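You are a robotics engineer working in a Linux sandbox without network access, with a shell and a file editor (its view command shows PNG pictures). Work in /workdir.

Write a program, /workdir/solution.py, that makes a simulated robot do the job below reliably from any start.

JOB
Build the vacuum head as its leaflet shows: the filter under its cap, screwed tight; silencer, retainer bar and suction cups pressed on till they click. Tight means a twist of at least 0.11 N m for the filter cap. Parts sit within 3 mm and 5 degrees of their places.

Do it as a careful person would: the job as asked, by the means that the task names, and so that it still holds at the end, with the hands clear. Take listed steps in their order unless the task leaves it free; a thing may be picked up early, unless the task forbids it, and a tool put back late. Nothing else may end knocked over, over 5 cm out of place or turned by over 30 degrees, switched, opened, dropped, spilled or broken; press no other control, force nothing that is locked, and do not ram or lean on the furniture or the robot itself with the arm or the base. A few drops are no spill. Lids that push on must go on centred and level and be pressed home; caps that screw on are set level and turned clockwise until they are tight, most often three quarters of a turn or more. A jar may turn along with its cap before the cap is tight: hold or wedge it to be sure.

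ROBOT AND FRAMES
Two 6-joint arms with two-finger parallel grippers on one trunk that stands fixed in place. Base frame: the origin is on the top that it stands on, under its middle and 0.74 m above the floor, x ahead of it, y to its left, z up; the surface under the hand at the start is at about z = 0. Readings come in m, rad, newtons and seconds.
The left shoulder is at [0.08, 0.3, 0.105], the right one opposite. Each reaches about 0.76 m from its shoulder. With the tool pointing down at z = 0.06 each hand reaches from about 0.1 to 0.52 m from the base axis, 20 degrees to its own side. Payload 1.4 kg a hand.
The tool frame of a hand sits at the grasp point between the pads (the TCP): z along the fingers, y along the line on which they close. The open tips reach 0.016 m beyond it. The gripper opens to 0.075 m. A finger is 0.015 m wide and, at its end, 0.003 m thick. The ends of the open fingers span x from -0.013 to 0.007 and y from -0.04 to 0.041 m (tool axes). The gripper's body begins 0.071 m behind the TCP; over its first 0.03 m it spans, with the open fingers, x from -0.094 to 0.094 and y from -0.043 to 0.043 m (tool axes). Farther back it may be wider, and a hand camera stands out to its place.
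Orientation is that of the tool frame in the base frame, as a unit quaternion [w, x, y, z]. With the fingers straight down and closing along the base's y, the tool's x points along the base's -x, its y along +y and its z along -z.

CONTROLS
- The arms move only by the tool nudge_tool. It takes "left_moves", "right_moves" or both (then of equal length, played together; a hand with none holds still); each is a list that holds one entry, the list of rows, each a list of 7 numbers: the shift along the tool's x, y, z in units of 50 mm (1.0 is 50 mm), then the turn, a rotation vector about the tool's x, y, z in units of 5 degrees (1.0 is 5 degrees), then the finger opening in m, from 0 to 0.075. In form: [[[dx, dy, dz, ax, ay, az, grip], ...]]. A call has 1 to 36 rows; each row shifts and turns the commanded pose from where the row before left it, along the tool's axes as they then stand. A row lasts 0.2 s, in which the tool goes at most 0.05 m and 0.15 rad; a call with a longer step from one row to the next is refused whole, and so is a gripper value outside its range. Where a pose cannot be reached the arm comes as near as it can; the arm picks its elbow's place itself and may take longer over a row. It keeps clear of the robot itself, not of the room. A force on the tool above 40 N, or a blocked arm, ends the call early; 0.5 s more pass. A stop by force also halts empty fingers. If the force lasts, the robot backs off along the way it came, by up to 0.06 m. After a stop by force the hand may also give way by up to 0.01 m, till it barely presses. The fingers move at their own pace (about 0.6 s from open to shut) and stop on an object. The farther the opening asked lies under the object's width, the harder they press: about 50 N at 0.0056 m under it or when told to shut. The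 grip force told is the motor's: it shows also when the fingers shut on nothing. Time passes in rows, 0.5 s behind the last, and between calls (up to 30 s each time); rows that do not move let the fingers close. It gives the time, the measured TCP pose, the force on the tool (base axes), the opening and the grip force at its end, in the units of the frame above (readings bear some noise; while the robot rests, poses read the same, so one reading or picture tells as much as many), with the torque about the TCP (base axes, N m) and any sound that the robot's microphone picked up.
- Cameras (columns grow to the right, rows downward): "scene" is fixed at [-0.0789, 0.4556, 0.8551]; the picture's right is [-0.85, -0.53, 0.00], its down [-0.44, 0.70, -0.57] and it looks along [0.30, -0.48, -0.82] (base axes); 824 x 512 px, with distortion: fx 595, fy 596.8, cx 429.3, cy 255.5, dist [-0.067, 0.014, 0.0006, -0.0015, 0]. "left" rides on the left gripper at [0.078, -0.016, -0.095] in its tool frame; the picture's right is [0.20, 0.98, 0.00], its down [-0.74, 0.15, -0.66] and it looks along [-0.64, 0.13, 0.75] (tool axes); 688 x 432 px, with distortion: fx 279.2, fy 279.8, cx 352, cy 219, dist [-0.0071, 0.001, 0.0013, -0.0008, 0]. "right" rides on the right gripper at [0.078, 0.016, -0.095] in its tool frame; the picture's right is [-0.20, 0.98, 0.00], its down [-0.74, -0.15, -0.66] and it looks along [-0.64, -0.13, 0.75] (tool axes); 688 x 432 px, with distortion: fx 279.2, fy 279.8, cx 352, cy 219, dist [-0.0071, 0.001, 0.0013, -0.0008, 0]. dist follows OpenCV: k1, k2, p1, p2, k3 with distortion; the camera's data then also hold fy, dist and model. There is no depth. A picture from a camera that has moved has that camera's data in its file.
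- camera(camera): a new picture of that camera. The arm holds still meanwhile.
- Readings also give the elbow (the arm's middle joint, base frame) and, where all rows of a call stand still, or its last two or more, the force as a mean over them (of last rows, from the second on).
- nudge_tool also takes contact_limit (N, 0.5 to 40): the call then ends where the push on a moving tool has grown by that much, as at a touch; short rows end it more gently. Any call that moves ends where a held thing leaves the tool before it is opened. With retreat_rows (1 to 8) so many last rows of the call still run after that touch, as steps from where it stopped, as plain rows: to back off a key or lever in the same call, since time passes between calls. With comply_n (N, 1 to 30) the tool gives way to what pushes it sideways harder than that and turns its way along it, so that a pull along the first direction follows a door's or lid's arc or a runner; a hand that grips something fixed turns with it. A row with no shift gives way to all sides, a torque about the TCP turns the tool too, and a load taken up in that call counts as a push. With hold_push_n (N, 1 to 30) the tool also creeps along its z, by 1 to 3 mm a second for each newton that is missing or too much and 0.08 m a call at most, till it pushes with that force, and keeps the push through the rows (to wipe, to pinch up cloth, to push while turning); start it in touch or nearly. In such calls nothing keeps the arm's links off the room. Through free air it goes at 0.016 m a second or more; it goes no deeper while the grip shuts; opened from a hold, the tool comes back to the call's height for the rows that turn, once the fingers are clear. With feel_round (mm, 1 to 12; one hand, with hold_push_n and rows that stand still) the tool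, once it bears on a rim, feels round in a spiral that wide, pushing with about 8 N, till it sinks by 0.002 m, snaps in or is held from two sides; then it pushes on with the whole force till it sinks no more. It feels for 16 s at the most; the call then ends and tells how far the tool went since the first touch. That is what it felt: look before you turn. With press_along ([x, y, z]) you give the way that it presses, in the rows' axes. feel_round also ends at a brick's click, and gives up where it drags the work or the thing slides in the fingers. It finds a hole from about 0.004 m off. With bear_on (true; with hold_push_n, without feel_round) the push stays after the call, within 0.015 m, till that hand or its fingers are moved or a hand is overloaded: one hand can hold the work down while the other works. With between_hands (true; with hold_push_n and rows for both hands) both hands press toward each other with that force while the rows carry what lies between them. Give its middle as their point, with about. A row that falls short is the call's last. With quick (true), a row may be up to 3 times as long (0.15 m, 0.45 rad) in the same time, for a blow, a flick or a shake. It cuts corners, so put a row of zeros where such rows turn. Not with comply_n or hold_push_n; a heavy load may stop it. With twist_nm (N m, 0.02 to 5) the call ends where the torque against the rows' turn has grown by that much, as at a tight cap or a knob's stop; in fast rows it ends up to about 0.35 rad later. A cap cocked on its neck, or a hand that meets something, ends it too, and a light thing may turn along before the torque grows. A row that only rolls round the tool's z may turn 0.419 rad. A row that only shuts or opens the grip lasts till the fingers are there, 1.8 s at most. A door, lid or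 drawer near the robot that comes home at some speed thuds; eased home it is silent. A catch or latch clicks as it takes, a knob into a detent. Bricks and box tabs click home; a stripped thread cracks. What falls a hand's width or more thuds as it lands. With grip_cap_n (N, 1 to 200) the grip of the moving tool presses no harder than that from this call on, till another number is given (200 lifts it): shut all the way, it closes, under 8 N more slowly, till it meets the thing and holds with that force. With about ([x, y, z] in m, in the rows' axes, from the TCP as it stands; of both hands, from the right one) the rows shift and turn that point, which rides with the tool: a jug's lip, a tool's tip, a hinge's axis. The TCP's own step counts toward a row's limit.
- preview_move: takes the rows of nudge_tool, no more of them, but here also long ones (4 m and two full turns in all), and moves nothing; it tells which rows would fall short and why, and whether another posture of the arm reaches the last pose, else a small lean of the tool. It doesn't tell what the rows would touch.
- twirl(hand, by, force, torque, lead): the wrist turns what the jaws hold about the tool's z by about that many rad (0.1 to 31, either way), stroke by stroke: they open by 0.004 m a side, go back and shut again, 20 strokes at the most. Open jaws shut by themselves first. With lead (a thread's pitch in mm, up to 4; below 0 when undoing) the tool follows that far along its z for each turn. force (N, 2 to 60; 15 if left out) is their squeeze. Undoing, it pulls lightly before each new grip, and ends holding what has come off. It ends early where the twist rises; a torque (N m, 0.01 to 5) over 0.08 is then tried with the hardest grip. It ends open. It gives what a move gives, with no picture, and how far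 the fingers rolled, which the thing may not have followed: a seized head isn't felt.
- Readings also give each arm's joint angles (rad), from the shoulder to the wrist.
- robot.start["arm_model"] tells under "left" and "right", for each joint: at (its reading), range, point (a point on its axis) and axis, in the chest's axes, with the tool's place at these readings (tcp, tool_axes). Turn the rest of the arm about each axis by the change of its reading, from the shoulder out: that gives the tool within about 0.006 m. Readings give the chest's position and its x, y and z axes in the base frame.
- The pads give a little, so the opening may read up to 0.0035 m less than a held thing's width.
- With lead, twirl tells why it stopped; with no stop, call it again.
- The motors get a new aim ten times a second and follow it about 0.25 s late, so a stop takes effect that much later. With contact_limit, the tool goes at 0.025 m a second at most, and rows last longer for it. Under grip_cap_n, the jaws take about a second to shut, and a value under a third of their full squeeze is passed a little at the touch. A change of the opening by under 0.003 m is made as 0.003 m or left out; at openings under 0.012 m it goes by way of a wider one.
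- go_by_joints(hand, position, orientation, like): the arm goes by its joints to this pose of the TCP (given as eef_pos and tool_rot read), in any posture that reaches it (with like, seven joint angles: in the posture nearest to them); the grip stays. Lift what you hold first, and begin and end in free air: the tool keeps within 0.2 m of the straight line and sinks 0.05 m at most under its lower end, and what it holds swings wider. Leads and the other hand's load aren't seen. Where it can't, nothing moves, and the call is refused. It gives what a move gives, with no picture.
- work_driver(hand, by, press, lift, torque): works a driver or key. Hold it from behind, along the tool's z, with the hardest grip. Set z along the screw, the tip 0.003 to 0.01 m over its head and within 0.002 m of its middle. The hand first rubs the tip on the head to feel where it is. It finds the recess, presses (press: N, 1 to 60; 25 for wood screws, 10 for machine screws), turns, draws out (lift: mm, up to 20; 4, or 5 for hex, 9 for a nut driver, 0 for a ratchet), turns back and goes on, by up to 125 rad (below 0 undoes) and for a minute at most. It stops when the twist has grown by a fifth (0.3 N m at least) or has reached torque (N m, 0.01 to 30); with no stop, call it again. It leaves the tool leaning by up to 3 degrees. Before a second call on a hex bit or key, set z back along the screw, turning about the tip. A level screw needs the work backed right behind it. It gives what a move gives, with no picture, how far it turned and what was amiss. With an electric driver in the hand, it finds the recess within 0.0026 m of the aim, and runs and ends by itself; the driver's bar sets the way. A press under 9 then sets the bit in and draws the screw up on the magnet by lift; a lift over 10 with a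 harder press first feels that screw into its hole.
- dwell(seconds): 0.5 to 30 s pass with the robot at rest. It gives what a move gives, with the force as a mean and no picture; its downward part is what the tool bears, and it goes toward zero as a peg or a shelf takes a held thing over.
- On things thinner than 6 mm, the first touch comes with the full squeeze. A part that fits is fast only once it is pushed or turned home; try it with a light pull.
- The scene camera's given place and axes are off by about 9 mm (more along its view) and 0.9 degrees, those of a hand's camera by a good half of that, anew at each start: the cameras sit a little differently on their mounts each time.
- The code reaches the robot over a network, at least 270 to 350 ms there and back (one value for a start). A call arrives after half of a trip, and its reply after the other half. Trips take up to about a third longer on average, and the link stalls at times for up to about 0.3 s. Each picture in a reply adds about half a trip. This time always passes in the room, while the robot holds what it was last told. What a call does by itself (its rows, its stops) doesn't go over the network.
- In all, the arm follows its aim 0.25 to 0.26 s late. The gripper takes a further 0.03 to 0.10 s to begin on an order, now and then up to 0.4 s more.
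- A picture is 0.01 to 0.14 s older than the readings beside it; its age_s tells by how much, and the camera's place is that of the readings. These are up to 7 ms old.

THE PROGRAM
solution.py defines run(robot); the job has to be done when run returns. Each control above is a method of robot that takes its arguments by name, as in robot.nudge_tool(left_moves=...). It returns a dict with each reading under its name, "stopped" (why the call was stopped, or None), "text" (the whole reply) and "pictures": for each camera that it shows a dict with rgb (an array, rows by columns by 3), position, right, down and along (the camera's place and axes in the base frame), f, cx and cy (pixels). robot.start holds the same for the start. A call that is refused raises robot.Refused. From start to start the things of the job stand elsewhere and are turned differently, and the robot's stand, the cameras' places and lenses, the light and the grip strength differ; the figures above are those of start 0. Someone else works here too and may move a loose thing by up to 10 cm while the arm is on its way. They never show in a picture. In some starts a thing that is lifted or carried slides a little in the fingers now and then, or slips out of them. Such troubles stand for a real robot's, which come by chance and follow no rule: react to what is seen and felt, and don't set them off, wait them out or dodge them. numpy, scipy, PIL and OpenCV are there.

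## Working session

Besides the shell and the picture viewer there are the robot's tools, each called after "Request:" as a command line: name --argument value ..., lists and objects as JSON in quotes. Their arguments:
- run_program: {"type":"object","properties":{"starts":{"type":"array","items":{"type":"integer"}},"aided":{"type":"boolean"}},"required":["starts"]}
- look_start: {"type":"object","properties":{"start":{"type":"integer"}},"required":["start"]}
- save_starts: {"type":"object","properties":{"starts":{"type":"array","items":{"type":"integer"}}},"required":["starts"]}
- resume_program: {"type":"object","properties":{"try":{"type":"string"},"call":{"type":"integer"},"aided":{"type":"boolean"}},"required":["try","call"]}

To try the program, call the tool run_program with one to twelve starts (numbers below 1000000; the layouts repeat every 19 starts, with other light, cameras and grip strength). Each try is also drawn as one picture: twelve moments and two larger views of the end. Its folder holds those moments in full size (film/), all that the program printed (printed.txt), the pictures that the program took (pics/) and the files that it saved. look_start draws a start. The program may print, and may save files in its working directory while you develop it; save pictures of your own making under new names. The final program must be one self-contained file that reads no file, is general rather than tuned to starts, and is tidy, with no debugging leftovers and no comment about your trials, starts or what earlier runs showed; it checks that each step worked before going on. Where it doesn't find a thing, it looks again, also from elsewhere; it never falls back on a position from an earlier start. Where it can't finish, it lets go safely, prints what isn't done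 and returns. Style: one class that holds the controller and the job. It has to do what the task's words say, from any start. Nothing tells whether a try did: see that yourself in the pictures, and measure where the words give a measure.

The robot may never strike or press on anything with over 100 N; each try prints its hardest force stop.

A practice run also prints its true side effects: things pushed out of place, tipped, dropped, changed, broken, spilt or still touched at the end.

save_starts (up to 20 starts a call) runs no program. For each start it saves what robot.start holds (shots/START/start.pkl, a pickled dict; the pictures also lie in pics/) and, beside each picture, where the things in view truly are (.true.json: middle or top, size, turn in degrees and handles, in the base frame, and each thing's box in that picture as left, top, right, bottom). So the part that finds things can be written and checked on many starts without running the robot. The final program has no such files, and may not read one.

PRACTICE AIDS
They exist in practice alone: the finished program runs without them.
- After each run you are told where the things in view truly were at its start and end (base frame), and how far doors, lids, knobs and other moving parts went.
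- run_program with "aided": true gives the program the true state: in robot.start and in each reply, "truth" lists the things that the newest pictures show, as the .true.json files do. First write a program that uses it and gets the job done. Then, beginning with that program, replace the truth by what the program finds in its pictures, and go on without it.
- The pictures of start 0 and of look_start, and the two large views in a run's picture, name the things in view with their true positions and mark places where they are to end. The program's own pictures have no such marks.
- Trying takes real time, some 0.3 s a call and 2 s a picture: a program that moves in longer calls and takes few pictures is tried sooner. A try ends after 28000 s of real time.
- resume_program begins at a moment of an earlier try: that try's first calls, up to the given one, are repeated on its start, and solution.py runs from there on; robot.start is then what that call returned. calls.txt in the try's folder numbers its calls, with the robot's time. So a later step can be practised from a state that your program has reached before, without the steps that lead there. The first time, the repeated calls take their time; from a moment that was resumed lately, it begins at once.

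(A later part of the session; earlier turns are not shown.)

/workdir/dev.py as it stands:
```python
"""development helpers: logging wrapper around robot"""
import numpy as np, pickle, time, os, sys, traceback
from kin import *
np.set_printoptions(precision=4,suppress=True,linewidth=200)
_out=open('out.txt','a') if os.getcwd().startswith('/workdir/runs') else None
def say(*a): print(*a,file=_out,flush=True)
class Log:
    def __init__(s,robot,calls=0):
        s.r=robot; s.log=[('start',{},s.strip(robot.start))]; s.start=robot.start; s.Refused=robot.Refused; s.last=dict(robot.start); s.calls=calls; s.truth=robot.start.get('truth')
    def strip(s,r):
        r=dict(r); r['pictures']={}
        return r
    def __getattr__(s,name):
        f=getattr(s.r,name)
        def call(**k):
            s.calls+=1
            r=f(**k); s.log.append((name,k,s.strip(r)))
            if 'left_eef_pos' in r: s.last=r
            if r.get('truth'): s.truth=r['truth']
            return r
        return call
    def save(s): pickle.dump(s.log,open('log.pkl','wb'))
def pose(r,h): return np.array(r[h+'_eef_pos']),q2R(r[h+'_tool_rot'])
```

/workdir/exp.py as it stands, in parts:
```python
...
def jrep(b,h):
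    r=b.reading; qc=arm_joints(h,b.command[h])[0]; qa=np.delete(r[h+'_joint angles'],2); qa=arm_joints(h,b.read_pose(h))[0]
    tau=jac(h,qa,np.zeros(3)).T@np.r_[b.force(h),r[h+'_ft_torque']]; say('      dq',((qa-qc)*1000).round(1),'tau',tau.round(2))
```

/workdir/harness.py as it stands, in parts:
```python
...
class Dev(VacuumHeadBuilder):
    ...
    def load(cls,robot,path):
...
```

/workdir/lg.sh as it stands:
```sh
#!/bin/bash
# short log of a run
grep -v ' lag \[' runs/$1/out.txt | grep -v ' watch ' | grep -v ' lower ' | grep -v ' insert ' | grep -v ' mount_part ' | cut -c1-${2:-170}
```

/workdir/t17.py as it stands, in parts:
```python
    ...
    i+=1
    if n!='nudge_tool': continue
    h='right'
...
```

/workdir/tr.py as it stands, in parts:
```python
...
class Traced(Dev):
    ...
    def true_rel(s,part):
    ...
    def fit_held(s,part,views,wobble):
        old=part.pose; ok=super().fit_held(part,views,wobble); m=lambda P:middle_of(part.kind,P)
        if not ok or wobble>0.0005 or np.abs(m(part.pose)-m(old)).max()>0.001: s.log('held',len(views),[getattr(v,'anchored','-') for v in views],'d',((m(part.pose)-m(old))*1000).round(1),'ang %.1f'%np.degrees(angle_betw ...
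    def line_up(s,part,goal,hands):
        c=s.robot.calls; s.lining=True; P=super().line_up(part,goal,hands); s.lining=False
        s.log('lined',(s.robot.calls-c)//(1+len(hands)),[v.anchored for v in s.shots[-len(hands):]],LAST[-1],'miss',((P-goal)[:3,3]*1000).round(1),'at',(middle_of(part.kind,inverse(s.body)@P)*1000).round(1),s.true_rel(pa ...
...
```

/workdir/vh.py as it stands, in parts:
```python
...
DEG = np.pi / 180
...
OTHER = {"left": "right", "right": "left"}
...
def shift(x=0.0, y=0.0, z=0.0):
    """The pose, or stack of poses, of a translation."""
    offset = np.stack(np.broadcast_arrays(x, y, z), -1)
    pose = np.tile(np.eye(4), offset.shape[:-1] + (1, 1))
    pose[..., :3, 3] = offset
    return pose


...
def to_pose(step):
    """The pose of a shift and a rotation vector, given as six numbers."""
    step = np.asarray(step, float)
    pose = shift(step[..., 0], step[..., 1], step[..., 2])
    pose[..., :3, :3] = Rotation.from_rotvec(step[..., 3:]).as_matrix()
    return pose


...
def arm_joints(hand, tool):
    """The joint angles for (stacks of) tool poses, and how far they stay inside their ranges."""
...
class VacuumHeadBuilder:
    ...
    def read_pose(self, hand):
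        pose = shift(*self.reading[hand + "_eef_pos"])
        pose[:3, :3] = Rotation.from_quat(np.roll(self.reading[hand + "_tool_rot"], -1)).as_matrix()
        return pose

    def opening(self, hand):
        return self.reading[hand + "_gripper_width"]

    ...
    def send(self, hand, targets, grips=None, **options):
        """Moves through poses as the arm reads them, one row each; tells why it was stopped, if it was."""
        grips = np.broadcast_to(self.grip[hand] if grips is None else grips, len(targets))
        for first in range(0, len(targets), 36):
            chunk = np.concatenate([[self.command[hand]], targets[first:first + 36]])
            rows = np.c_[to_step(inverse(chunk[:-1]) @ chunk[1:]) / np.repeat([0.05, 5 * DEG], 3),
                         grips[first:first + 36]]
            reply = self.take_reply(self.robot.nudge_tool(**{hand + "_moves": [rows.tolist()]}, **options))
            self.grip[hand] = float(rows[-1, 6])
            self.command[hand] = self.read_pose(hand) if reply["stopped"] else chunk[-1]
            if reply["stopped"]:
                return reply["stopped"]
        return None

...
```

Request:
run_program --starts '[2,3,4,5,6,7,8,9,10]' --aided true

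```text
start 2: the program ran to its end; ended at 1210 s after 475 calls; force stops 0; side effects: none; picture: runs/026_start2/film.png
truly, at the start (base frame, m): vacuum head body middle [0.344, 0.024, 0.039], turned 167.0 degrees; cup stem middle [0.26, 0.119, 0.008], turned -3.0 degrees; cup stem middle [0.2, 0.156, 0.027], turned 12.0 degrees; cup stem middle [0.307, 0.162, 0.035], turned 63.0 degrees; cup stem middle [0.344, 0.363, 0.027], turned 179.0 degrees; air filter middle [0.288, -0.142, 0.025], turned 60.0 degrees; retainer bar middle [0.335, 0.254, 0.02], turned -90.0 degrees; suction cup middle [0.372, -0.209, 0.012], turned -24.0 degrees; suction cup middle [0.226, -0.1, 0.012], turned -180.0 degrees; suction cup middle [0.386, -0.163, 0.012], turned -78.0 degrees; suction cup middle [0.267, -0.272, 0.02], turned 161.0 degrees; filter cap middle [0.27, -0.219, 0.025], turned -151.0 degrees; silencer middle [0.348, -0.269, 0.018], turned -143.0 degrees; stem board middle [0.3, 0.254, 0.013], turned -90.0 degrees; cup board middle [0.282, -0.225, 0.01], turned -85.0 degrees; teal t-shirt middle [0.365, -0.481, 0.011], its own corners (two of the hem, then the upper outer ends) [[0.485, -0.457, 0.013], [0.483, -0.522, 0.009], [0.397, -0.551, 0.009], [0.398, -0.408, 0.011]], the middle of its top edge [0.49, -0.478, 0.008], 28% lying open
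truly, at the end (base frame, m): vacuum head body middle [0.344, 0.024, 0.039], turned 167.0 degrees; cup stem middle [0.26, 0.119, 0.008], turned -3.0 degrees; cup stem middle [0.2, 0.156, 0.027], turned 12.0 degrees; cup stem middle [0.307, 0.162, 0.035], turned 63.0 degrees; cup stem middle [0.344, 0.363, 0.027], turned 179.0 degrees; air filter middle [0.177, -0.117, 0.017], turned 64.0 degrees; retainer bar middle [0.335, 0.254, 0.02], turned -90.0 degrees; suction cup middle [0.372, -0.209, 0.012], turned -24.0 degrees; suction cup middle [0.226, -0.1, 0.012], turned -180.0 degrees; suction cup middle [0.386, -0.163, 0.012], turned -78.0 degrees; suction cup middle [0.267, -0.272, 0.02], turned 161.0 degrees; filter cap middle [0.27, -0.219, 0.025], turned -151.0 degrees; silencer middle [0.348, -0.269, 0.018], turned -143.0 degrees; yellow t-shirt middle [0.315, 0.519, 0.011], its own corners (two of the hem, then the upper outer ends) [[0.435, 0.543, 0.013], [0.433, 0.478, 0.009], [0.347, 0.449, 0.009], [0.348, 0.592, 0.011]], the middle of its top edge [0.44, 0.522, 0.008], 27% lying open; teal t-shirt middle [0.365, -0.481, 0.011], its own corners (two of the hem, then the upper outer ends) [[0.485, -0.457, 0.013], [0.483, -0.522, 0.009], [0.397, -0.551, 0.009], [0.398, -0.408, 0.011]], the middle of its top edge [0.49, -0.478, 0.008], 28% lying open; stem board middle [0.3, 0.254, 0.013], turned -90.0 degrees
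filter: it does not show in the fingers
filter: it does not show in the fingers
filter: it does not show in the fingers
filter: the fingers did not get hold of it
filter: it does not show in the fingers
filter: it does not show in the fingers
filter: the fingers did not get hold of it
filter: it does not show in the fingers
filter: it does not show in the fingers
filter: it is no longer there
Not done: filter, filter cap, silencer, stem, stem, stem, stem, retainer bar, suction cup, suction cup, suction cup, suction cup

start 3: the program ran to its end; ended at 1658 s after 604 calls; force stops 1, the hardest at 46 N; side effects: none; picture: runs/026_start3/film.png
truly, at the start (base frame, m): vacuum head body middle [0.263, 0.135, 0.039], turned 173.0 degrees; cup stem middle [0.328, 0.248, 0.027], turned 167.0 degrees; cup stem middle [0.309, 0.476, 0.027], turned 147.0 degrees; cup stem middle [0.337, 0.327, 0.008], turned 115.0 degrees; cup stem middle [0.242, 0.264, 0.035], turned -29.0 degrees; air filter middle [0.209, -0.156, 0.025], turned -80.0 degrees; retainer bar middle [0.25, 0.355, 0.02], turned -89.0 degrees; suction cup middle [0.271, -0.032, 0.02], turned 28.0 degrees; suction cup middle [0.271, -0.098, 0.02], turned -3.0 degrees; suction cup middle [0.301, -0.142, 0.02], turned 125.0 degrees; suction cup middle [0.149, -0.027, 0.012], turned -75.0 degrees; filter cap middle [0.354, -0.198, 0.017], turned 26.0 degrees; silencer middle [0.346, -0.086, 0.01], turned 20.0 degrees; teal t-shirt middle [0.315, -0.381, 0.011], its own corners (two of the hem, then the upper outer ends) [[0.435, -0.357, 0.013], [0.433, -0.422, 0.009], [0.347, -0.451, 0.009], [0.348, -0.308, 0.011]], the middle of its top edge [0.44, -0.378, 0.008], 28% lying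 open; box leaflet middle [0.571, -0.312, 0.133], turned -90.0 degrees; stem board middle [0.215, 0.355, 0.013], turned -89.0 degrees
truly, at the end (base frame, m): vacuum head body middle [0.263, 0.135, 0.039], turned 173.0 degrees; cup stem middle [0.328, 0.248, 0.027], turned 167.0 degrees; cup stem middle [0.309, 0.476, 0.027], turned 147.0 degrees; cup stem middle [0.337, 0.327, 0.008], turned 115.0 degrees; cup stem middle [0.242, 0.264, 0.035], turned -29.0 degrees; air filter middle [0.421, 0.084, 0.009], turned 167.0 degrees; retainer bar middle [0.25, 0.355, 0.02], turned -89.0 degrees; suction cup middle [0.271, -0.032, 0.02], turned 28.0 degrees; suction cup middle [0.271, -0.098, 0.02], turned -3.0 degrees; suction cup middle [0.149, -0.027, 0.012], turned -75.0 degrees; filter cap middle [0.354, -0.198, 0.017], turned 26.0 degrees; silencer middle [0.346, -0.086, 0.01], turned 20.0 degrees; stem board middle [0.215, 0.355, 0.013], turned -89.0 degrees; teal t-shirt middle [0.315, -0.381, 0.011], its own corners (two of the hem, then the upper outer ends) [[0.435, -0.357, 0.013], [0.433, -0.422, 0.009], [0.347, -0.451, 0.009], [0.348, -0.308, 0.011]], the middle of its top edge [0.44, -0.378, 0.008], 28% lying open; yellow t-shirt middle [0.265, 0.619, 0.011], its own corners (two of the hem, then the upper outer ends) [[0.385, 0.643, 0.013], [0.383, 0.578, 0.009], [0.297, 0.549, 0.009], [0.298, 0.692, 0.011]], the middle of its top edge [0.39, 0.622, 0.008], 27% lying open; cup board middle [0.24, -0.12, 0.01], turned -90.0 degrees
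filter: it does not show in the fingers
filter: it does not show in the fingers
filter: it does not show in the fingers
filter: it does not show in the fingers
filter: it does not show in the fingers
filter: it does not show in the fingers
filter: it does not show in the fingers
filter: it does not show in the fingers
filter: it does not show in the fingers
filter: it is no longer there
Not done: filter, filter cap, silencer, stem, stem, stem, stem, retainer bar, suction cup, suction cup, suction cup, suction cup

start 4: the program ran to its end; ended at 1540 s after 559 calls; force stops 1, the hardest at 40 N; side effects: none; picture: runs/026_start4/film.png
truly, at the start (base frame, m): vacuum head body middle [0.305, 0.037, 0.039], turned 135.0 degrees; cup stem middle [0.366, 0.278, 0.027], turned -96.0 degrees; cup stem middle [0.257, 0.298, 0.037], turned 90.0 degrees; cup stem middle [0.257, 0.25, 0.037], turned 90.0 degrees; cup stem middle [0.257, 0.202, 0.037], turned 90.0 degrees; air filter middle [0.356, -0.335, 0.017], turned -51.0 degrees; retainer bar middle [0.32, 0.274, 0.02], turned -90.0 degrees; suction cup middle [0.296, -0.195, 0.02], turned 96.0 degrees; suction cup middle [0.225, -0.102, 0.012], turned 32.0 degrees; suction cup middle [0.306, -0.334, 0.012], turned -98.0 degrees; suction cup middle [0.264, -0.309, 0.02], turned -92.0 degrees; filter cap middle [0.341, -0.197, 0.025], turned 160.0 degrees; silencer middle [0.305, -0.085, 0.01], turned -86.0 degrees; stem board middle [0.285, 0.274, 0.013], turned -90.0 degrees; cup board middle [0.29, -0.22, 0.01], turned -90.0 degrees; teal t-shirt middle [0.365, -0.481, 0.011], its own corners (two of the hem, then the upper outer ends) [[0.485, -0.457, 0.013], [0.483, -0.522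, 0.009], [0.397, -0.551, 0.009], [0.398, -0.408, 0.011]], the middle of its top edge [0.49, -0.478, 0.008], 28% lying open
truly, at the end (base frame, m): vacuum head body middle [0.303, 0.039, 0.039], turned 134.0 degrees; cup stem middle [0.366, 0.278, 0.027], turned -96.0 degrees; cup stem middle [0.257, 0.298, 0.037], turned 90.0 degrees; cup stem middle [0.257, 0.25, 0.037], turned 90.0 degrees; cup stem middle [0.257, 0.202, 0.037], turned 90.0 degrees; air filter middle [0.165, -0.352, 0.009], turned 142.0 degrees; retainer bar middle [0.32, 0.274, 0.02], turned -90.0 degrees; suction cup middle [0.306, -0.334, 0.012], turned -98.0 degrees; suction cup middle [0.264, -0.309, 0.02], turned -92.0 degrees; filter cap middle [0.341, -0.197, 0.025], turned 160.0 degrees; yellow t-shirt middle [0.315, 0.519, 0.011], its own corners (two of the hem, then the upper outer ends) [[0.435, 0.543, 0.013], [0.433, 0.478, 0.009], [0.347, 0.449, 0.009], [0.348, 0.592, 0.011]], the middle of its top edge [0.44, 0.522, 0.008], 27% lying open; stem board middle [0.285, 0.274, 0.013], turned -90.0 degrees; teal t-shirt middle [0.365, -0.481, 0.011], its own corners (two of the hem, then the upper outer ends) [[0.485, -0.457, 0.013], [0.483, -0.522, 0.009], [0.397, -0.551, 0.009], [0.398, -0.408, 0.011]], the middle of its top edge [0.49, -0.478, 0.008], 28% lying open; cup board middle [0.29, -0.22, 0.01], turned -90.0 degrees; box leaflet middle [0.621, -0.412, 0.133], turned -90.0 degrees; backup pack leaflet middle [0.621, 0.452, 0.133], turned -90.0 degrees
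filter: it does not show in the fingers
filter: it does not show in the fingers
filter: it does not show in the fingers
filter: it does not show in the fingers
filter: it does not show in the fingers
filter: it does not show in the fingers
filter: the fingers did not get hold of it
filter: the fingers did not get hold of it
filter: the fingers did not get hold of it
filter: the fingers did not get hold of it
Not done: filter, filter cap, silencer, stem, stem, stem, stem, retainer bar, suction cup, suction cup, suction cup, suction cup

start 5: the program ran to its end; ended at 1330 s after 479 calls; force stops 0; side effects: head filter on the floor; picture: runs/026_start5/film.png
truly, at the start (base frame, m): vacuum head body middle [0.314, 0.12, 0.039], turned -84.0 degrees; cup stem middle [0.329, 0.478, 0.027], turned 21.0 degrees; cup stem middle [0.216, 0.241, 0.027], turned 99.0 degrees; cup stem middle [0.326, 0.24, 0.027], turned 88.0 degrees; cup stem middle [0.323, 0.389, 0.025], turned 91.0 degrees; air filter middle [0.28, -0.031, 0.025], turned -116.0 degrees; retainer bar middle [0.345, 0.364, 0.02], turned -99.0 degrees; suction cup middle [0.337, -0.002, 0.012], turned -58.0 degrees; suction cup middle [0.207, -0.006, 0.012], turned 44.0 degrees; suction cup middle [0.38, -0.049, 0.012], turned 168.0 degrees; suction cup middle [0.279, -0.147, 0.02], turned 1.0 degrees; filter cap middle [0.353, -0.253, 0.016], turned -66.0 degrees; silencer middle [0.279, -0.275, 0.01], turned 84.0 degrees; teal t-shirt middle [0.365, -0.381, 0.011], its own corners (two of the hem, then the upper outer ends) [[0.485, -0.357, 0.013], [0.483, -0.422, 0.009], [0.397, -0.451, 0.009], [0.398, -0.308, 0.011]], the middle of its top edge [0.49, -0.378, 0.008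], 28% lying open; stem board middle [0.309, 0.368, 0.013], turned -97.0 degrees; box leaflet middle [0.621, -0.312, 0.133], turned -90.0 degrees
truly, at the end (base frame, m): vacuum head body middle [0.314, 0.12, 0.039], turned -84.0 degrees; cup stem middle [0.329, 0.478, 0.027], turned 21.0 degrees; cup stem middle [0.216, 0.241, 0.027], turned 99.0 degrees; cup stem middle [0.326, 0.24, 0.027], turned 88.0 degrees; cup stem middle [0.323, 0.389, 0.025], turned 91.0 degrees; retainer bar middle [0.345, 0.364, 0.02], turned -99.0 degrees; suction cup middle [0.38, -0.049, 0.012], turned 168.0 degrees; filter cap middle [0.353, -0.253, 0.016], turned -66.0 degrees; silencer middle [0.279, -0.275, 0.01], turned 84.0 degrees; stem board middle [0.309, 0.368, 0.013], turned -97.0 degrees; teal t-shirt middle [0.365, -0.381, 0.011], its own corners (two of the hem, then the upper outer ends) [[0.485, -0.357, 0.013], [0.483, -0.422, 0.009], [0.397, -0.451, 0.009], [0.398, -0.308, 0.011]], the middle of its top edge [0.49, -0.378, 0.008], 28% lying open; yellow t-shirt middle [0.315, 0.619, 0.011], its own corners (two of the hem, then the upper outer ends) [[0.435, 0.643, 0.013], [0.433, 0.578, 0.009], [0.347, 0.549, 0.009], [0.348, 0.692, 0.011]], the middle of its top edge [0.44, 0.622, 0.008], 27% lying open; cup board middle [0.29, -0.12, 0.01], turned -90.0 degrees; backup pack leaflet middle [0.621, 0.552, 0.133], turned -90.0 degrees; box leaflet middle [0.621, -0.312, 0.133], turned -90.0 degrees
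filter: it does not show in the fingers
filter: it does not show in the fingers
filter: it does not show in the fingers
filter: it is nowhere to be seen
filter: it is nowhere to be seen
filter: it is nowhere to be seen
filter: it is nowhere to be seen
filter: it is nowhere to be seen
filter: it is nowhere to be seen
filter: it is nowhere to be seen
Not done: filter, filter cap, silencer, stem, stem, stem, stem, retainer bar, suction cup, suction cup, suction cup, suction cup

start 6: the program ran to its end; ended at 1360 s after 533 calls; force stops 0; side effects: none; picture: runs/026_start6/film.png
truly, at the start (base frame, m): vacuum head body middle [0.266, 0.051, 0.039], turned -16.0 degrees; cup stem middle [0.326, 0.379, 0.027], turned 101.0 degrees; cup stem middle [0.283, 0.297, 0.035], turned 16.0 degrees; cup stem middle [0.371, 0.257, 0.027], turned 165.0 degrees; air filter middle [0.346, -0.159, 0.025], turned 90.0 degrees; retainer bar middle [0.325, 0.26, 0.02], turned -90.0 degrees; suction cup middle [0.287, -0.155, 0.02], turned -168.0 degrees; suction cup middle [0.231, -0.127, 0.02], turned -105.0 degrees; suction cup middle [0.359, -0.329, 0.012], turned -4.0 degrees; suction cup middle [0.38, -0.205, 0.012], turned 59.0 degrees; filter cap middle [0.26, -0.259, 0.024], turned 90.0 degrees; silencer middle [0.322, -0.081, 0.01], turned -38.0 degrees; stem board middle [0.29, 0.26, 0.013], turned -90.0 degrees; cup board middle [0.29, -0.22, 0.01], turned -90.0 degrees; teal t-shirt middle [0.365, -0.481, 0.011], its own corners (two of the hem, then the upper outer ends) [[0.485, -0.457, 0.013], [0.483, -0.522, 0.009], [0.397, -0.551, 0.009], [0.398, -0.408, 0.011]], the middle of its top edge [0.49, -0.478, 0.008], 28% lying open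; box leaflet middle [0.621, -0.412, 0.133], turned -90.0 degrees
truly, at the end (base frame, m): vacuum head body middle [0.266, 0.051, 0.039], turned -16.0 degrees; cup stem middle [0.284, 0.183, 0.035], turned 7.0 degrees; air filter middle [0.25, 0.034, 0.074], turned -157.0 degrees; retainer bar middle [0.325, 0.26, 0.02], turned -90.0 degrees; suction cup middle [0.287, -0.155, 0.02], turned -168.0 degrees; suction cup middle [0.231, -0.127, 0.02], turned -105.0 degrees; suction cup middle [0.359, -0.329, 0.012], turned -4.0 degrees; suction cup middle [0.38, -0.205, 0.012], turned 59.0 degrees; filter cap middle [0.26, -0.259, 0.024], turned 90.0 degrees; silencer middle [0.323, -0.082, 0.01], turned -41.0 degrees; yellow t-shirt middle [0.315, 0.519, 0.011], its own corners (two of the hem, then the upper outer ends) [[0.435, 0.543, 0.013], [0.433, 0.478, 0.009], [0.347, 0.449, 0.009], [0.348, 0.592, 0.011]], the middle of its top edge [0.44, 0.522, 0.008], 27% lying open; teal t-shirt middle [0.365, -0.481, 0.011], its own corners (two of the hem, then the upper outer ends) [[0.485, -0.457, 0.013], [0.483, -0.522, 0.009], [0.397, -0.551, 0.009], [0.398, -0.408, 0.011]], the middle of its top edge [0.49, -0.478, 0.008], 28% lying open; stem board middle [0.29, 0.26, 0.013], turned -90.0 degrees; cup board middle [0.29, -0.22, 0.01], turned -90.0 degrees; box leaflet middle [0.621, -0.412, 0.133], turned -90.0 degrees; backup pack leaflet middle [0.621, 0.452, 0.133], turned -90.0 degrees
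filter: it does not show in the fingers
filter: it does not show in the fingers
filter: it does not show in the fingers
filter: it does not show in the fingers
filter: it does not show in the fingers
filter: the fingers did not get hold of it
filter: it slipped out of the fingers
filter: it is nowhere to be seen
filter: it does not show in the fingers
filter: it slipped out of the fingers
Not done: filter, filter cap, silencer, stem, stem, stem, stem, retainer bar, suction cup, suction cup, suction cup, suction cup

start 7: the program ran to its end; ended at 1360 s after 522 calls; force stops 0; side effects: none; picture: runs/026_start7/film.png
truly, at the start (base frame, m): vacuum head body middle [0.266, -0.074, 0.039], turned -96.0 degrees; cup stem middle [0.365, 0.104, 0.027], turned 26.0 degrees; cup stem middle [0.21, 0.056, 0.027], turned -76.0 degrees; cup stem middle [0.28, 0.173, 0.035], turned -50.0 degrees; air filter middle [0.256, -0.201, 0.017], turned 20.0 degrees; retainer bar middle [0.314, 0.167, 0.02], turned -86.0 degrees; suction cup middle [0.302, -0.199, 0.012], turned -56.0 degrees; suction cup middle [0.372, -0.41, 0.012], turned -94.0 degrees; suction cup middle [0.314, -0.328, 0.02], turned 8.0 degrees; suction cup middle [0.257, -0.28, 0.02], turned -39.0 degrees; filter cap middle [0.395, -0.331, 0.021], turned 10.0 degrees; silencer middle [0.347, -0.262, 0.018], turned -176.0 degrees; cup board middle [0.29, -0.32, 0.01], turned -90.0 degrees; yellow t-shirt middle [0.315, 0.419, 0.011], its own corners (two of the hem, then the upper outer ends) [[0.435, 0.443, 0.013], [0.433, 0.378, 0.009], [0.347, 0.349, 0.009], [0.348, 0.492, 0.011]], the middle of its top edge [0.44, 0.422, 0.008], 27% lying open; stem board middle [0.279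, 0.165, 0.013], turned -86.0 degrees; backup pack leaflet middle [0.621, 0.352, 0.133], turned -90.0 degrees
truly, at the end (base frame, m): vacuum head body middle [0.266, -0.074, 0.039], turned -96.0 degrees; cup stem middle [0.365, 0.104, 0.027], turned 26.0 degrees; cup stem middle [0.21, 0.056, 0.027], turned -76.0 degrees; cup stem middle [0.258, 0.272, 0.027], turned 112.0 degrees; air filter middle [0.161, -0.239, 0.009], turned 40.0 degrees; suction cup middle [0.302, -0.199, 0.012], turned -56.0 degrees; suction cup middle [0.372, -0.41, 0.012], turned -94.0 degrees; suction cup middle [0.314, -0.328, 0.02], turned 8.0 degrees; suction cup middle [0.257, -0.28, 0.02], turned -39.0 degrees; filter cap middle [0.395, -0.331, 0.021], turned 10.0 degrees; silencer middle [0.347, -0.262, 0.018], turned -176.0 degrees; yellow t-shirt middle [0.315, 0.419, 0.011], its own corners (two of the hem, then the upper outer ends) [[0.435, 0.443, 0.013], [0.433, 0.378, 0.009], [0.347, 0.349, 0.009], [0.348, 0.492, 0.011]], the middle of its top edge [0.44, 0.422, 0.008], 27% lying open; cup board middle [0.29, -0.32, 0.01], turned -90.0 degrees; teal t-shirt middle [0.365, -0.581, 0.011], its own corners (two of the hem, then the upper outer ends) [[0.485, -0.557, 0.013], [0.483, -0.622, 0.009], [0.397, -0.651, 0.009], [0.398, -0.508, 0.011]], the middle of its top edge [0.49, -0.578, 0.008], 28% lying open; stem board middle [0.279, 0.165, 0.013], turned -86.0 degrees; backup pack leaflet middle [0.621, 0.352, 0.133], turned -90.0 degrees
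filter: it does not show in the fingers
filter: it does not show in the fingers
filter: it does not show in the fingers
filter: the fingers did not get hold of it
filter: it is no longer there
filter: the body is no longer there
filter: it does not show in the fingers
filter: it does not show in the fingers
filter: the fingers did not get hold of it
filter: it does not show in the fingers
Not done: filter, filter cap, silencer, stem, stem, stem, stem, retainer bar, suction cup, suction cup, suction cup, suction cup

start 8: the program ran to its end; ended at 1396 s after 537 calls; force stops 0; side effects: none; picture: runs/026_start8/film.png
truly, at the start (base frame, m): vacuum head body middle [0.373, 0.018, 0.039], turned -71.0 degrees; cup stem middle [0.382, 0.366, 0.027], turned 13.0 degrees; cup stem middle [0.347, 0.169, 0.027], turned 148.0 degrees; cup stem middle [0.368, 0.214, 0.027], turned -77.0 degrees; cup stem middle [0.283, 0.183, 0.035], turned -12.0 degrees; air filter middle [0.283, -0.087, 0.009], turned 180.0 degrees; retainer bar middle [0.336, 0.264, 0.02], turned -110.0 degrees; suction cup middle [0.263, -0.28, 0.02], turned 17.0 degrees; suction cup middle [0.335, -0.337, 0.012], turned -3.0 degrees; suction cup middle [0.262, -0.244, 0.02], turned 90.0 degrees; suction cup middle [0.286, -0.337, 0.012], turned -179.0 degrees; filter cap middle [0.391, -0.232, 0.021], turned -14.0 degrees; silencer middle [0.386, -0.201, 0.01], turned 124.0 degrees; stem board middle [0.303, 0.276, 0.013], turned -110.0 degrees; cup board middle [0.29, -0.22, 0.01], turned -90.0 degrees; teal t-shirt middle [0.365, -0.481, 0.011], its own corners (two of the hem, then the upper outer ends) [[0.485, -0.457, 0.013], [0.483, -0.522, 0.009], [0.397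, -0.551, 0.009], [0.398, -0.408, 0.011]], the middle of its top edge [0.49, -0.478, 0.008], 28% lying open
truly, at the end (base frame, m): vacuum head body middle [0.373, 0.018, 0.039], turned -71.0 degrees; cup stem middle [0.382, 0.366, 0.027], turned 13.0 degrees; cup stem middle [0.347, 0.169, 0.027], turned 148.0 degrees; cup stem middle [0.368, 0.214, 0.027], turned -77.0 degrees; cup stem middle [0.283, 0.183, 0.035], turned -12.0 degrees; air filter middle [0.154, -0.388, 0.009], turned 106.0 degrees; retainer bar middle [0.336, 0.264, 0.02], turned -110.0 degrees; suction cup middle [0.263, -0.28, 0.02], turned 17.0 degrees; suction cup middle [0.335, -0.337, 0.012], turned -3.0 degrees; suction cup middle [0.262, -0.244, 0.02], turned 90.0 degrees; suction cup middle [0.286, -0.337, 0.012], turned -179.0 degrees; filter cap middle [0.391, -0.232, 0.021], turned -14.0 degrees; silencer middle [0.386, -0.201, 0.01], turned 124.0 degrees; yellow t-shirt middle [0.315, 0.519, 0.011], its own corners (two of the hem, then the upper outer ends) [[0.435, 0.543, 0.013], [0.433, 0.478, 0.009], [0.347, 0.449, 0.009], [0.348, 0.592, 0.011]], the middle of its top edge [0.44, 0.522, 0.008], 27% lying open; stem board middle [0.303, 0.276, 0.013], turned -110.0 degrees; teal t-shirt middle [0.365, -0.481, 0.011], its own corners (two of the hem, then the upper outer ends) [[0.485, -0.457, 0.013], [0.483, -0.522, 0.009], [0.397, -0.551, 0.009], [0.398, -0.408, 0.011]], the middle of its top edge [0.49, -0.478, 0.008], 28% lying open
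filter: it does not show in the fingers
filter: it does not show in the fingers
filter: the fingers did not get hold of it
filter: the fingers did not get hold of it
filter: the fingers did not get hold of it
filter: the fingers did not get hold of it
filter: the fingers did not get hold of it
filter: the fingers did not get hold of it
filter: the fingers did not get hold of it
filter: the fingers did not get hold of it
Not done: filter, filter cap, silencer, stem, stem, stem, stem, retainer bar, suction cup, suction cup, suction cup, suction cup

start 9: the program ran to its end; ended at 1647 s after 610 calls; force stops 1, the hardest at 44 N; side effects: none; picture: runs/026_start9/film.png
truly, at the start (base frame, m): vacuum head body middle [0.353, 0.009, 0.039], turned 172.0 degrees; cup stem middle [0.354, 0.282, 0.027], turned -141.0 degrees; cup stem middle [0.303, 0.376, 0.027], turned -2.0 degrees; cup stem middle [0.357, 0.236, 0.027], turned -68.0 degrees; cup stem middle [0.335, 0.353, 0.035], turned 25.0 degrees; air filter middle [0.371, -0.107, 0.017], turned 161.0 degrees; retainer bar middle [0.314, 0.254, 0.02], turned -88.0 degrees; suction cup middle [0.293, -0.192, 0.02], turned 113.0 degrees; suction cup middle [0.31, -0.094, 0.01], turned -111.0 degrees; suction cup middle [0.259, -0.341, 0.012], turned 77.0 degrees; suction cup middle [0.403, -0.151, 0.012], turned 119.0 degrees; filter cap middle [0.387, -0.25, 0.016], turned -80.0 degrees; silencer middle [0.339, -0.336, 0.01], turned -95.0 degrees; stem board middle [0.279, 0.252, 0.013], turned -88.0 degrees; cup board middle [0.29, -0.22, 0.01], turned -90.0 degrees; teal t-shirt middle [0.365, -0.481, 0.011], its own corners (two of the hem, then the upper outer ends) [[0.485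, -0.457, 0.013], [0.483, -0.522, 0.009], [0.397, -0.551, 0.009], [0.398, -0.408, 0.011]], the middle of its top edge [0.49, -0.478, 0.008], 28% lying open
truly, at the end (base frame, m): vacuum head body middle [0.353, 0.009, 0.039], turned 172.0 degrees; cup stem middle [0.357, 0.236, 0.027], turned -68.0 degrees; air filter middle [0.134, 0.044, 0.017], turned -154.0 degrees; retainer bar middle [0.314, 0.254, 0.02], turned -88.0 degrees; suction cup middle [0.293, -0.192, 0.02], turned 113.0 degrees; suction cup middle [0.31, -0.094, 0.01], turned -111.0 degrees; suction cup middle [0.259, -0.341, 0.012], turned 77.0 degrees; suction cup middle [0.403, -0.151, 0.012], turned 119.0 degrees; filter cap middle [0.387, -0.25, 0.016], turned -80.0 degrees; silencer middle [0.339, -0.336, 0.01], turned -95.0 degrees; yellow t-shirt middle [0.315, 0.519, 0.011], its own corners (two of the hem, then the upper outer ends) [[0.435, 0.543, 0.013], [0.433, 0.478, 0.009], [0.347, 0.449, 0.009], [0.348, 0.592, 0.011]], the middle of its top edge [0.44, 0.522, 0.008], 27% lying open; teal t-shirt middle [0.365, -0.481, 0.011], its own corners (two of the hem, then the upper outer ends) [[0.485, -0.457, 0.013], [0.483, -0.522, 0.009], [0.397, -0.551, 0.009], [0.398, -0.408, 0.011]], the middle of its top edge [0.49, -0.478, 0.008], 28% lying open; stem board middle [0.279, 0.252, 0.013], turned -88.0 degrees; cup board middle [0.29, -0.22, 0.01], turned -90.0 degrees; box leaflet middle [0.621, -0.412, 0.133], turned -90.0 degrees; backup pack leaflet middle [0.621, 0.452, 0.133], turned -90.0 degrees
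filter: it does not show in the fingers
filter: it does not show in the fingers
filter: it does not show in the fingers
filter: it does not show in the fingers
filter: it does not show in the fingers
filter: it does not show in the fingers
filter: it does not show in the fingers
filter: it does not show in the fingers
filter: it does not show in the fingers
filter: it does not show in the fingers
Not done: filter, filter cap, silencer, stem, stem, stem, stem, retainer bar, suction cup, suction cup, suction cup, suction cup

start 10: the program ran to its end; ended at 1418 s after 534 calls; force stops 0; side effects: none; picture: runs/026_start10/film.png
truly, at the start (base frame, m): vacuum head body middle [0.346, 0.015, 0.039], turned -18.0 degrees; cup stem middle [0.198, 0.167, 0.027], turned -159.0 degrees; cup stem middle [0.327, 0.345, 0.02], turned 56.0 degrees; cup stem middle [0.351, 0.137, 0.008], turned -126.0 degrees; cup stem middle [0.295, 0.397, 0.008], turned -12.0 degrees; air filter middle [0.378, -0.321, 0.017], turned 113.0 degrees; retainer bar middle [0.32, 0.258, 0.02], turned -96.0 degrees; suction cup middle [0.323, -0.219, 0.02], turned 41.0 degrees; suction cup middle [0.278, -0.144, 0.02], turned -148.0 degrees; suction cup middle [0.266, -0.31, 0.02], turned -117.0 degrees; suction cup middle [0.361, -0.08, 0.012], turned -137.0 degrees; filter cap middle [0.418, -0.245, 0.017], turned -16.0 degrees; silencer middle [0.216, -0.101, 0.01], turned 82.0 degrees; stem board middle [0.285, 0.262, 0.013], turned -96.0 degrees; cup board middle [0.29, -0.22, 0.01], turned -90.0 degrees; teal t-shirt middle [0.365, -0.481, 0.011], its own corners (two of the hem, then the upper outer ends) [[0.485, -0.457, 0.013], [0.483, -0.522, 0.009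], [0.397, -0.551, 0.009], [0.398, -0.408, 0.011]], the middle of its top edge [0.49, -0.478, 0.008], 28% lying open
truly, at the end (base frame, m): vacuum head body middle [0.346, 0.015, 0.039], turned -18.0 degrees; cup stem middle [0.198, 0.167, 0.027], turned -159.0 degrees; cup stem middle [0.351, 0.137, 0.008], turned -126.0 degrees; cup stem middle [0.295, 0.397, 0.008], turned -12.0 degrees; air filter middle [0.148, -0.001, 0.017], turned -160.0 degrees; retainer bar middle [0.32, 0.258, 0.02], turned -96.0 degrees; suction cup middle [0.323, -0.219, 0.02], turned 41.0 degrees; suction cup middle [0.278, -0.144, 0.02], turned -148.0 degrees; suction cup middle [0.266, -0.31, 0.02], turned -117.0 degrees; suction cup middle [0.361, -0.08, 0.012], turned -137.0 degrees; filter cap middle [0.418, -0.245, 0.017], turned -16.0 degrees; silencer middle [0.216, -0.101, 0.01], turned 82.0 degrees; yellow t-shirt middle [0.315, 0.519, 0.011], its own corners (two of the hem, then the upper outer ends) [[0.435, 0.543, 0.013], [0.433, 0.478, 0.009], [0.347, 0.449, 0.009], [0.348, 0.592, 0.011]], the middle of its top edge [0.44, 0.522, 0.008], 27% lying open; teal t-shirt middle [0.365, -0.481, 0.011], its own corners (two of the hem, then the upper outer ends) [[0.485, -0.457, 0.013], [0.483, -0.522, 0.009], [0.397, -0.551, 0.009], [0.398, -0.408, 0.011]], the middle of its top edge [0.49, -0.478, 0.008], 28% lying open; stem board middle [0.285, 0.262, 0.013], turned -96.0 degrees; cup board middle [0.29, -0.22, 0.01], turned -90.0 degrees
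filter: it does not show in the fingers
filter: it does not show in the fingers
filter: it does not show in the fingers
filter: it is no longer there
filter: it does not show in the fingers
filter: it does not show in the fingers
filter: it does not show in the fingers
filter: it does not show in the fingers
filter: it does not show in the fingers
filter: it does not show in the fingers
Not done: filter, filter cap, silencer, stem, stem, stem, stem, retainer bar, suction cup, suction cup, suction cup, suction cup
```

```bash
cd /workdir; grep -n "if not ok or" tr.py | cut -c1-60,330-; python3 - <<'E'
t=open('tr.py').read()
t=t.replace("""round(1),s.true_rel(part)); return ok
    def line_up""","""round(1),s.true_rel(part))
        return ok
    def line_up""")
open('tr.py','w').write(t)
E
for k in 3 4 9; do echo == $k; grep -B4 -A2 'force on the tool [^c]\|over 40\|!! \[.heard' runs/026_start$k/out.txt | grep -v 'lag \[' | cut -c1-200 | head -14; done; echo; ./lg.sh 026_start8 130 | grep -v 'SETBACK it does' | sed -n 3,30p
```

```text
29:        if not ok or wobble>0.0005 or np.abs(m(part.pose).true_rel(part)); return ok
== 3
  SETBACK it does not show in the fingers
#553 t1511 cpu249 set_down filter
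#557 t1519 cpu250 mount_part filter
  #557 t1519 cpu250 survey
    #560 !! [] stopped in row 1 (left hand): the force on the tool passed its limit at 46 N (the readings are from after the stop) (hand on the other arm); the commanded pose is now the measured one
    #600 t1618 cpu256 find_body L19
    map 1 2 bar cap cup cup cup cup tem tem tem tem cer ter
== 4
    held 2 [True, True] d [ 3.   0.  -0.8] ang 23.2 q0.77/110 at [-36.2  32.3 110.1] true [-36.1  31.8 110. ] tilt 26
    SETBACK it does not show in the fingers
  SETBACK it does not show in the fingers
#220 t591 cpu123 set_down filter
  #221 !! [] stopped in row 6 (right hand): the force on the tool passed its limit at 40 N (the readings are from after the stop); the commanded pose is now the measured one
  #223 !! [] stopped in row 10 (right hand): the force on the tool changed by as much as was asked; the commanded pose now lies on the row's line, as far along as the tool got
#225 t627 cpu143 mount_part filter
== 9
    held 2 [True, True] d [ 1.1  0.2 -1.6] ang 1.9 q0.94/88 at [-36.1  32.6 105.1] true [-35.8  32.3 105. ] tilt 1
    SETBACK it does not show in the fingers
  SETBACK it does not show in the fingers
#538 t1427 cpu303 set_down filter
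  #539 !! [] stopped in row 18 (right hand): the force on the tool passed its limit at 44 N (the readings are from after the stop) (hand on the other arm); the commanded pose is now the measured one
#543 t1449 cpu308 mount_part filter
  #543 t1449 cpu308 survey

    #49 t93 cpu3 find_body L22
    map 2 2 bar cap cup cup cup cup tem tem tem tem cer ter
  #82 t186 cpu59 pick filter right T[ 0 10 27] 0.0180 0.0120
    close right True w 16.9 of 18.0 N 15.3 err [ 1.2 -0.7 -0.3] tilt 60 h 27 q0.94/65
      -> False
    held 1 [True] d [1.3 0.  2. ] ang 2.3 q0.90/40 at [-36.4  32.4 102.7] true [-35.4  32.3 103. ] tilt 178
      -> False
    held 1 [True] d [-1.6 -0.2  1.7] ang 1.6 q0.90/40 at [-36.8  33.2 105.4] true [-38.  31. 105.] tilt 179
#100 t251 cpu60 set_down filter
  #104 t262 cpu60 survey
    #150 t358 cpu63 find_body L21
    map 2 2 bar cap cup cup cup cup tem tem tem tem cer ter
  #150 t358 cpu87 pick filter right T[ 0 10 29] 0.0180 0.0120
    close right False w 0.6 of 18.0 N 0.0 err [ -7.1  16.1 -52.9] tilt 75 h 29 q0.98/66
    SETBACK the fingers did not get hold of it
  SETBACK the fingers did not get hold of it
  #159 t405 cpu87 survey
    #203 t499 cpu90 find_body L20
    map 2 2 bar cap cup cup cup cup tem tem tem tem cer ter
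  #203 t499 cpu111 pick filter right T[ 0 10 25] 0.0180 0.0120
    close right False w 0.3 of 18.0 N 0.2 err [  2.1  10.7 -50.5] tilt 75 h 25 q0.91/67
    SETBACK the fingers did not get hold of it
  SETBACK the fingers did not get hold of it
  #212 t544 cpu111 survey
    #258 t641 cpu115 find_body L21
    map 2 2 bar cap cup cup cup cup tem tem tem tem cer ter
  #258 t641 cpu134 pick filter right T[ 0 10 33] 0.0180 0.0120
    close right False w 0.0 of 18.0 N 0.2 err [ -0.1  12.1 -55.8] tilt 75 h 33 q1.00/66
```

```bash
cd /workdir; cat > t31.py <<'E'
"""t31.py RUN first last: calls with poses, commanded end pose integrated from the rows"""
from harness import *
L=pickle.load(open('runs/%s/log.pkl'%sys.argv[1],'rb')); off=int(sys.argv[4]) if len(sys.argv)>4 else 0
def P(r,h):
    T=shift(*r[h+'_eef_pos']); T[:3,:3]=Rotation.from_quat(np.roll(r[h+'_tool_rot'],-1)).as_matrix(); return T
for c in range(int(sys.argv[2]),int(sys.argv[3])+1):
    n,k,r=L[c-off]
    if n!='nudge_tool': print(c,n); continue
    h='left' if 'left_moves' in k else 'right'; rows=np.array(k[h+'_moves'][0]); T=P(L[c-off-1][2],h)
    for row in rows: T=T@to_pose(row[:6]*np.repeat([0.05,5*DEG],3))
    print(c,h,len(rows),'to',(T[:3,3]*1000).round(),'at',(np.array(r[h+'_eef_pos'])*1000).round(),'q',np.delete(r[h+'_joint angles'],2).round(2),'w',r[h+'_gripper_width'],'other',(np.array(r[OTHER[h]+'_eef_pos'])*1000).round(),[l[:150] for l in r['text'].splitlines() if not l.startswith(('time','left_','right_','chest','left j','right j'))])
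E
python3 t31.py 026_start9 533 542; echo; python3 t31.py 026_start3 553 562;  echo; python3 t31.py 026_start4 217 223; echo; python3 t31.py 026_start8 151 157
```

```text
533 left 19 to [308.   2. 112.] at [308.   2. 112.] q [1.06 0.04 1.98 0.49 2.13 0.55] w 0.0749 other [391. -35. 108.] []
534 camera
535 camera

553 camera

217 camera
Traceback (most recent call last):
  File "/workdir/t31.py", line 9, in <module>
    h='left' if 'left_moves' in k else 'right'; rows=np.array(k[h+'_moves'][0]); T=P(L[c-off-1][2],h)
                                                                                   ~^^^^^^^^^^^^^^^^^
  File "/workdir/t31.py", line 5, in P
    T=shift(*r[h+'_eef_pos']); T[:3,:3]=Rotation.from_quat(np.roll(r[h+'_tool_rot'],-1)).as_matrix(); return T
             ~^^^^^^^^^^^^^^
KeyError: 'right_eef_pos'
Traceback (most recent call last):
  File "/workdir/t31.py", line 9, in <module>
    h='left' if 'left_moves' in k else 'right'; rows=np.array(k[h+'_moves'][0]); T=P(L[c-off-1][2],h)
                                                                                   ~^^^^^^^^^^^^^^^^^
  File "/workdir/t31.py", line 5, in P
    T=shift(*r[h+'_eef_pos']); T[:3,:3]=Rotation.from_quat(np.roll(r[h+'_tool_rot'],-1)).as_matrix(); return T
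             ~^^^^^^^^^^^^^^
KeyError: 'left_eef_pos'
Traceback (most recent call last):
  File "/workdir/t31.py", line 9, in <module>
    h='left' if 'left_moves' in k else 'right'; rows=np.array(k[h+'_moves'][0]); T=P(L[c-off-1][2],h)
                                                                                   ~^^^^^^^^^^^^^^^^^
  File "/workdir/t31.py", line 5, in P
    T=shift(*r[h+'_eef_pos']); T[:3,:3]=Rotation.from_quat(np.roll(r[h+'_tool_rot'],-1)).as_matrix(); return T
             ~^^^^^^^^^^^^^^
KeyError: 'right_eef_pos'
Traceback (most recent call last):
  File "/workdir/t31.py", line 9, in <module>
    h='left' if 'left_moves' in k else 'right'; rows=np.array(k[h+'_moves'][0]); T=P(L[c-off-1][2],h)
                                                                                   ~^^^^^^^^^^^^^^^^^
  File "/workdir/t31.py", line 5, in P
    T=shift(*r[h+'_eef_pos']); T[:3,:3]=Rotation.from_quat(np.roll(r[h+'_tool_rot'],-1)).as_matrix(); return T
             ~^^^^^^^^^^^^^^
KeyError: 'right_eef_pos'
```

```bash
cd /workdir; python3 - <<'E'
t=open('t31.py').read()
t=t.replace("for c in range","prev=lambda c:next(L[i][2] for i in range(c-off-1,-1,-1) if 'left_eef_pos' in L[i][2])\nfor c in range").replace("P(L[c-off-1][2],h)","P(prev(c),h)").replace("np.delete(r[h+'_joint angles'],2).round(2)","arm_joints(h,P(r,h))[0].round(2)").replace("l[:150]","l[:110]")
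t=t.replace("if n!='nudge_tool': print(c,n); continue","if n!='nudge_tool': continue")
open('t31.py','w').write(t)
E
python3 t31.py 026_start9 537 540; echo; python3 t31.py 026_start3 554 561;  echo; python3 t31.py 026_start4 219 222; echo; python3 t31.py 026_start8 152 156
```

```text
539 right 28 to [165.  50.  70.] at [423.  27. 126.] q [ 0.55  0.36  1.61  0.49 -0.34  0.97] w 0.0168 other [284.  46.  98.] ['right hand out of reach, approached as far as the arm can: row 17 (row 17: the arm would meet the other arm; s', 'stops so far: 1, the hardest at 44 N', 'stopped in row 18 (right hand): the force on the tool passed its limit at 44 N (the readings are from after th']
540 right 26 to [ 134. -375.   73.] at [ 128. -376.   82.] q [-0.3  -0.26  2.35  1.37  0.17 -0.59] w 0.0168 other [286.  41.  99.] ['stops so far: 1, the hardest at 44 N']

554 left 10 to [404.  31.  89.] at [404.  44. 108.] q [-0.73  0.58  1.14  1.36  0.04  1.49] w 0.0168 other [358. -42. 128.] ['left hand out of reach, approached as far as the arm can: row 5 (row 5: the arm would meet the other arm; shor']
555 left 12 to [403.  35.  49.] at [404.  44. 108.] q [-0.72  0.58  1.14  1.36  0.04  1.49] w 0.0168 other [358. -42. 128.] ['left hand out of reach, approached as far as the arm can: row 1 (row 1: the arm would meet the other arm; shor']
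556 left 2 to [404.  44. 108.] at [401.  46. 108.] q [-0.73  0.58  1.14  1.37  0.05  1.48] w 0.0288 other [360. -43. 127.] []
557 left 4 to [403.  51. 147.] at [400.  56. 145.] q [-0.71  0.6   0.96  1.56  0.04  1.5 ] w 0.029 other [360. -37. 132.] []
558 right 36 to [ 229. -420.  164.] at [352. -35. 136.] q [ 0.49  0.38  1.43  1.29 -0.85 -1.64] w 0.075 other [396.  52. 146.] ['right hand out of reach, approached as far as the arm can: row 2 (row 2: the arm would meet the other arm; sho']
559 right 1 to [352. -35. 136.] at [353. -35. 136.] q [ 0.49  0.37  1.43  1.28 -0.85 -1.64] w 0.075 other [396.  52. 146.] []
560 left 2 to [396.  52. 146.] at [395.  57. 144.] q [-0.72  0.59  0.98  1.57  0.04  1.58] w 0.0713 other [380. -44. 131.] ['stops so far: 1, the hardest at 46 N', 'stopped in row 1 (left hand): the force on the tool passed its limit at 46 N (the readings are from after the ']
561 left 22 to [332. 280. 151.] at [332. 276. 150.] q [-0.13  0.09  1.63  1.34 -0.03  0.12] w 0.0747 other [369. -40. 134.] ['stops so far: 1, the hardest at 46 N']

221 right 23 to [161. -26.  82.] at [287.  -2. 114.] q [ 0.46  0.73  1.57  1.42 -1.22  0.74] w 0.0166 other [242.  -4. 144.] ['right hand out of reach, approached as far as the arm can: row 5 (row 5: the arm would meet the other arm; sho', 'the right forearm leant on something, up to 6 N', 'stops so far: 1, the hardest at 40 N', 'stopped in row 6 (right hand): the force on the tool passed its limit at 40 N (the readings are from after the']
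222 right 29 to [ 188. -418.   75.] at [ 186. -417.   74.] q [-0.45 -0.48  2.4   1.19  0.04 -1.75] w 0.0166 other [242.  -4. 144.] ['stops so far: 1, the hardest at 40 N']

152 right 36 to [  99. -474.  132.] at [  98. -474.  132.] q [-1.64 -0.73  2.32  1.1  -0.08  0.97] w 0.0301 other [217. 414. 168.] []
153 right 11 to [ 113. -388.   56.] at [ 108. -410.   68.] q [-1.69 -0.65  2.51  1.23 -0.13  1.09] w 0.0301 other [217. 414. 168.] ["right hand out of reach, approached as far as the arm can: row 5 (row 5: the arm would meet the robot's body; "]
155 right 2 to [ 115. -402.   42.] at [ 109. -410.   67.] q [-1.69 -0.64  2.51  1.23 -0.14  1.1 ] w 0.0301 other [217. 414. 168.] ["right hand out of reach, approached as far as the arm can: row 1 (row 1: the arm would meet the robot's body; "]
156 right 5 to [ 113. -410.   47.] at [ 109. -410.   67.] q [-1.69 -0.64  2.51  1.23 -0.14  1.1 ] w 0.0301 other [217. 414. 168.] ["right hand out of reach, approached as far as the arm can: row 1 (row 1: the arm would meet the robot's body; "]
```

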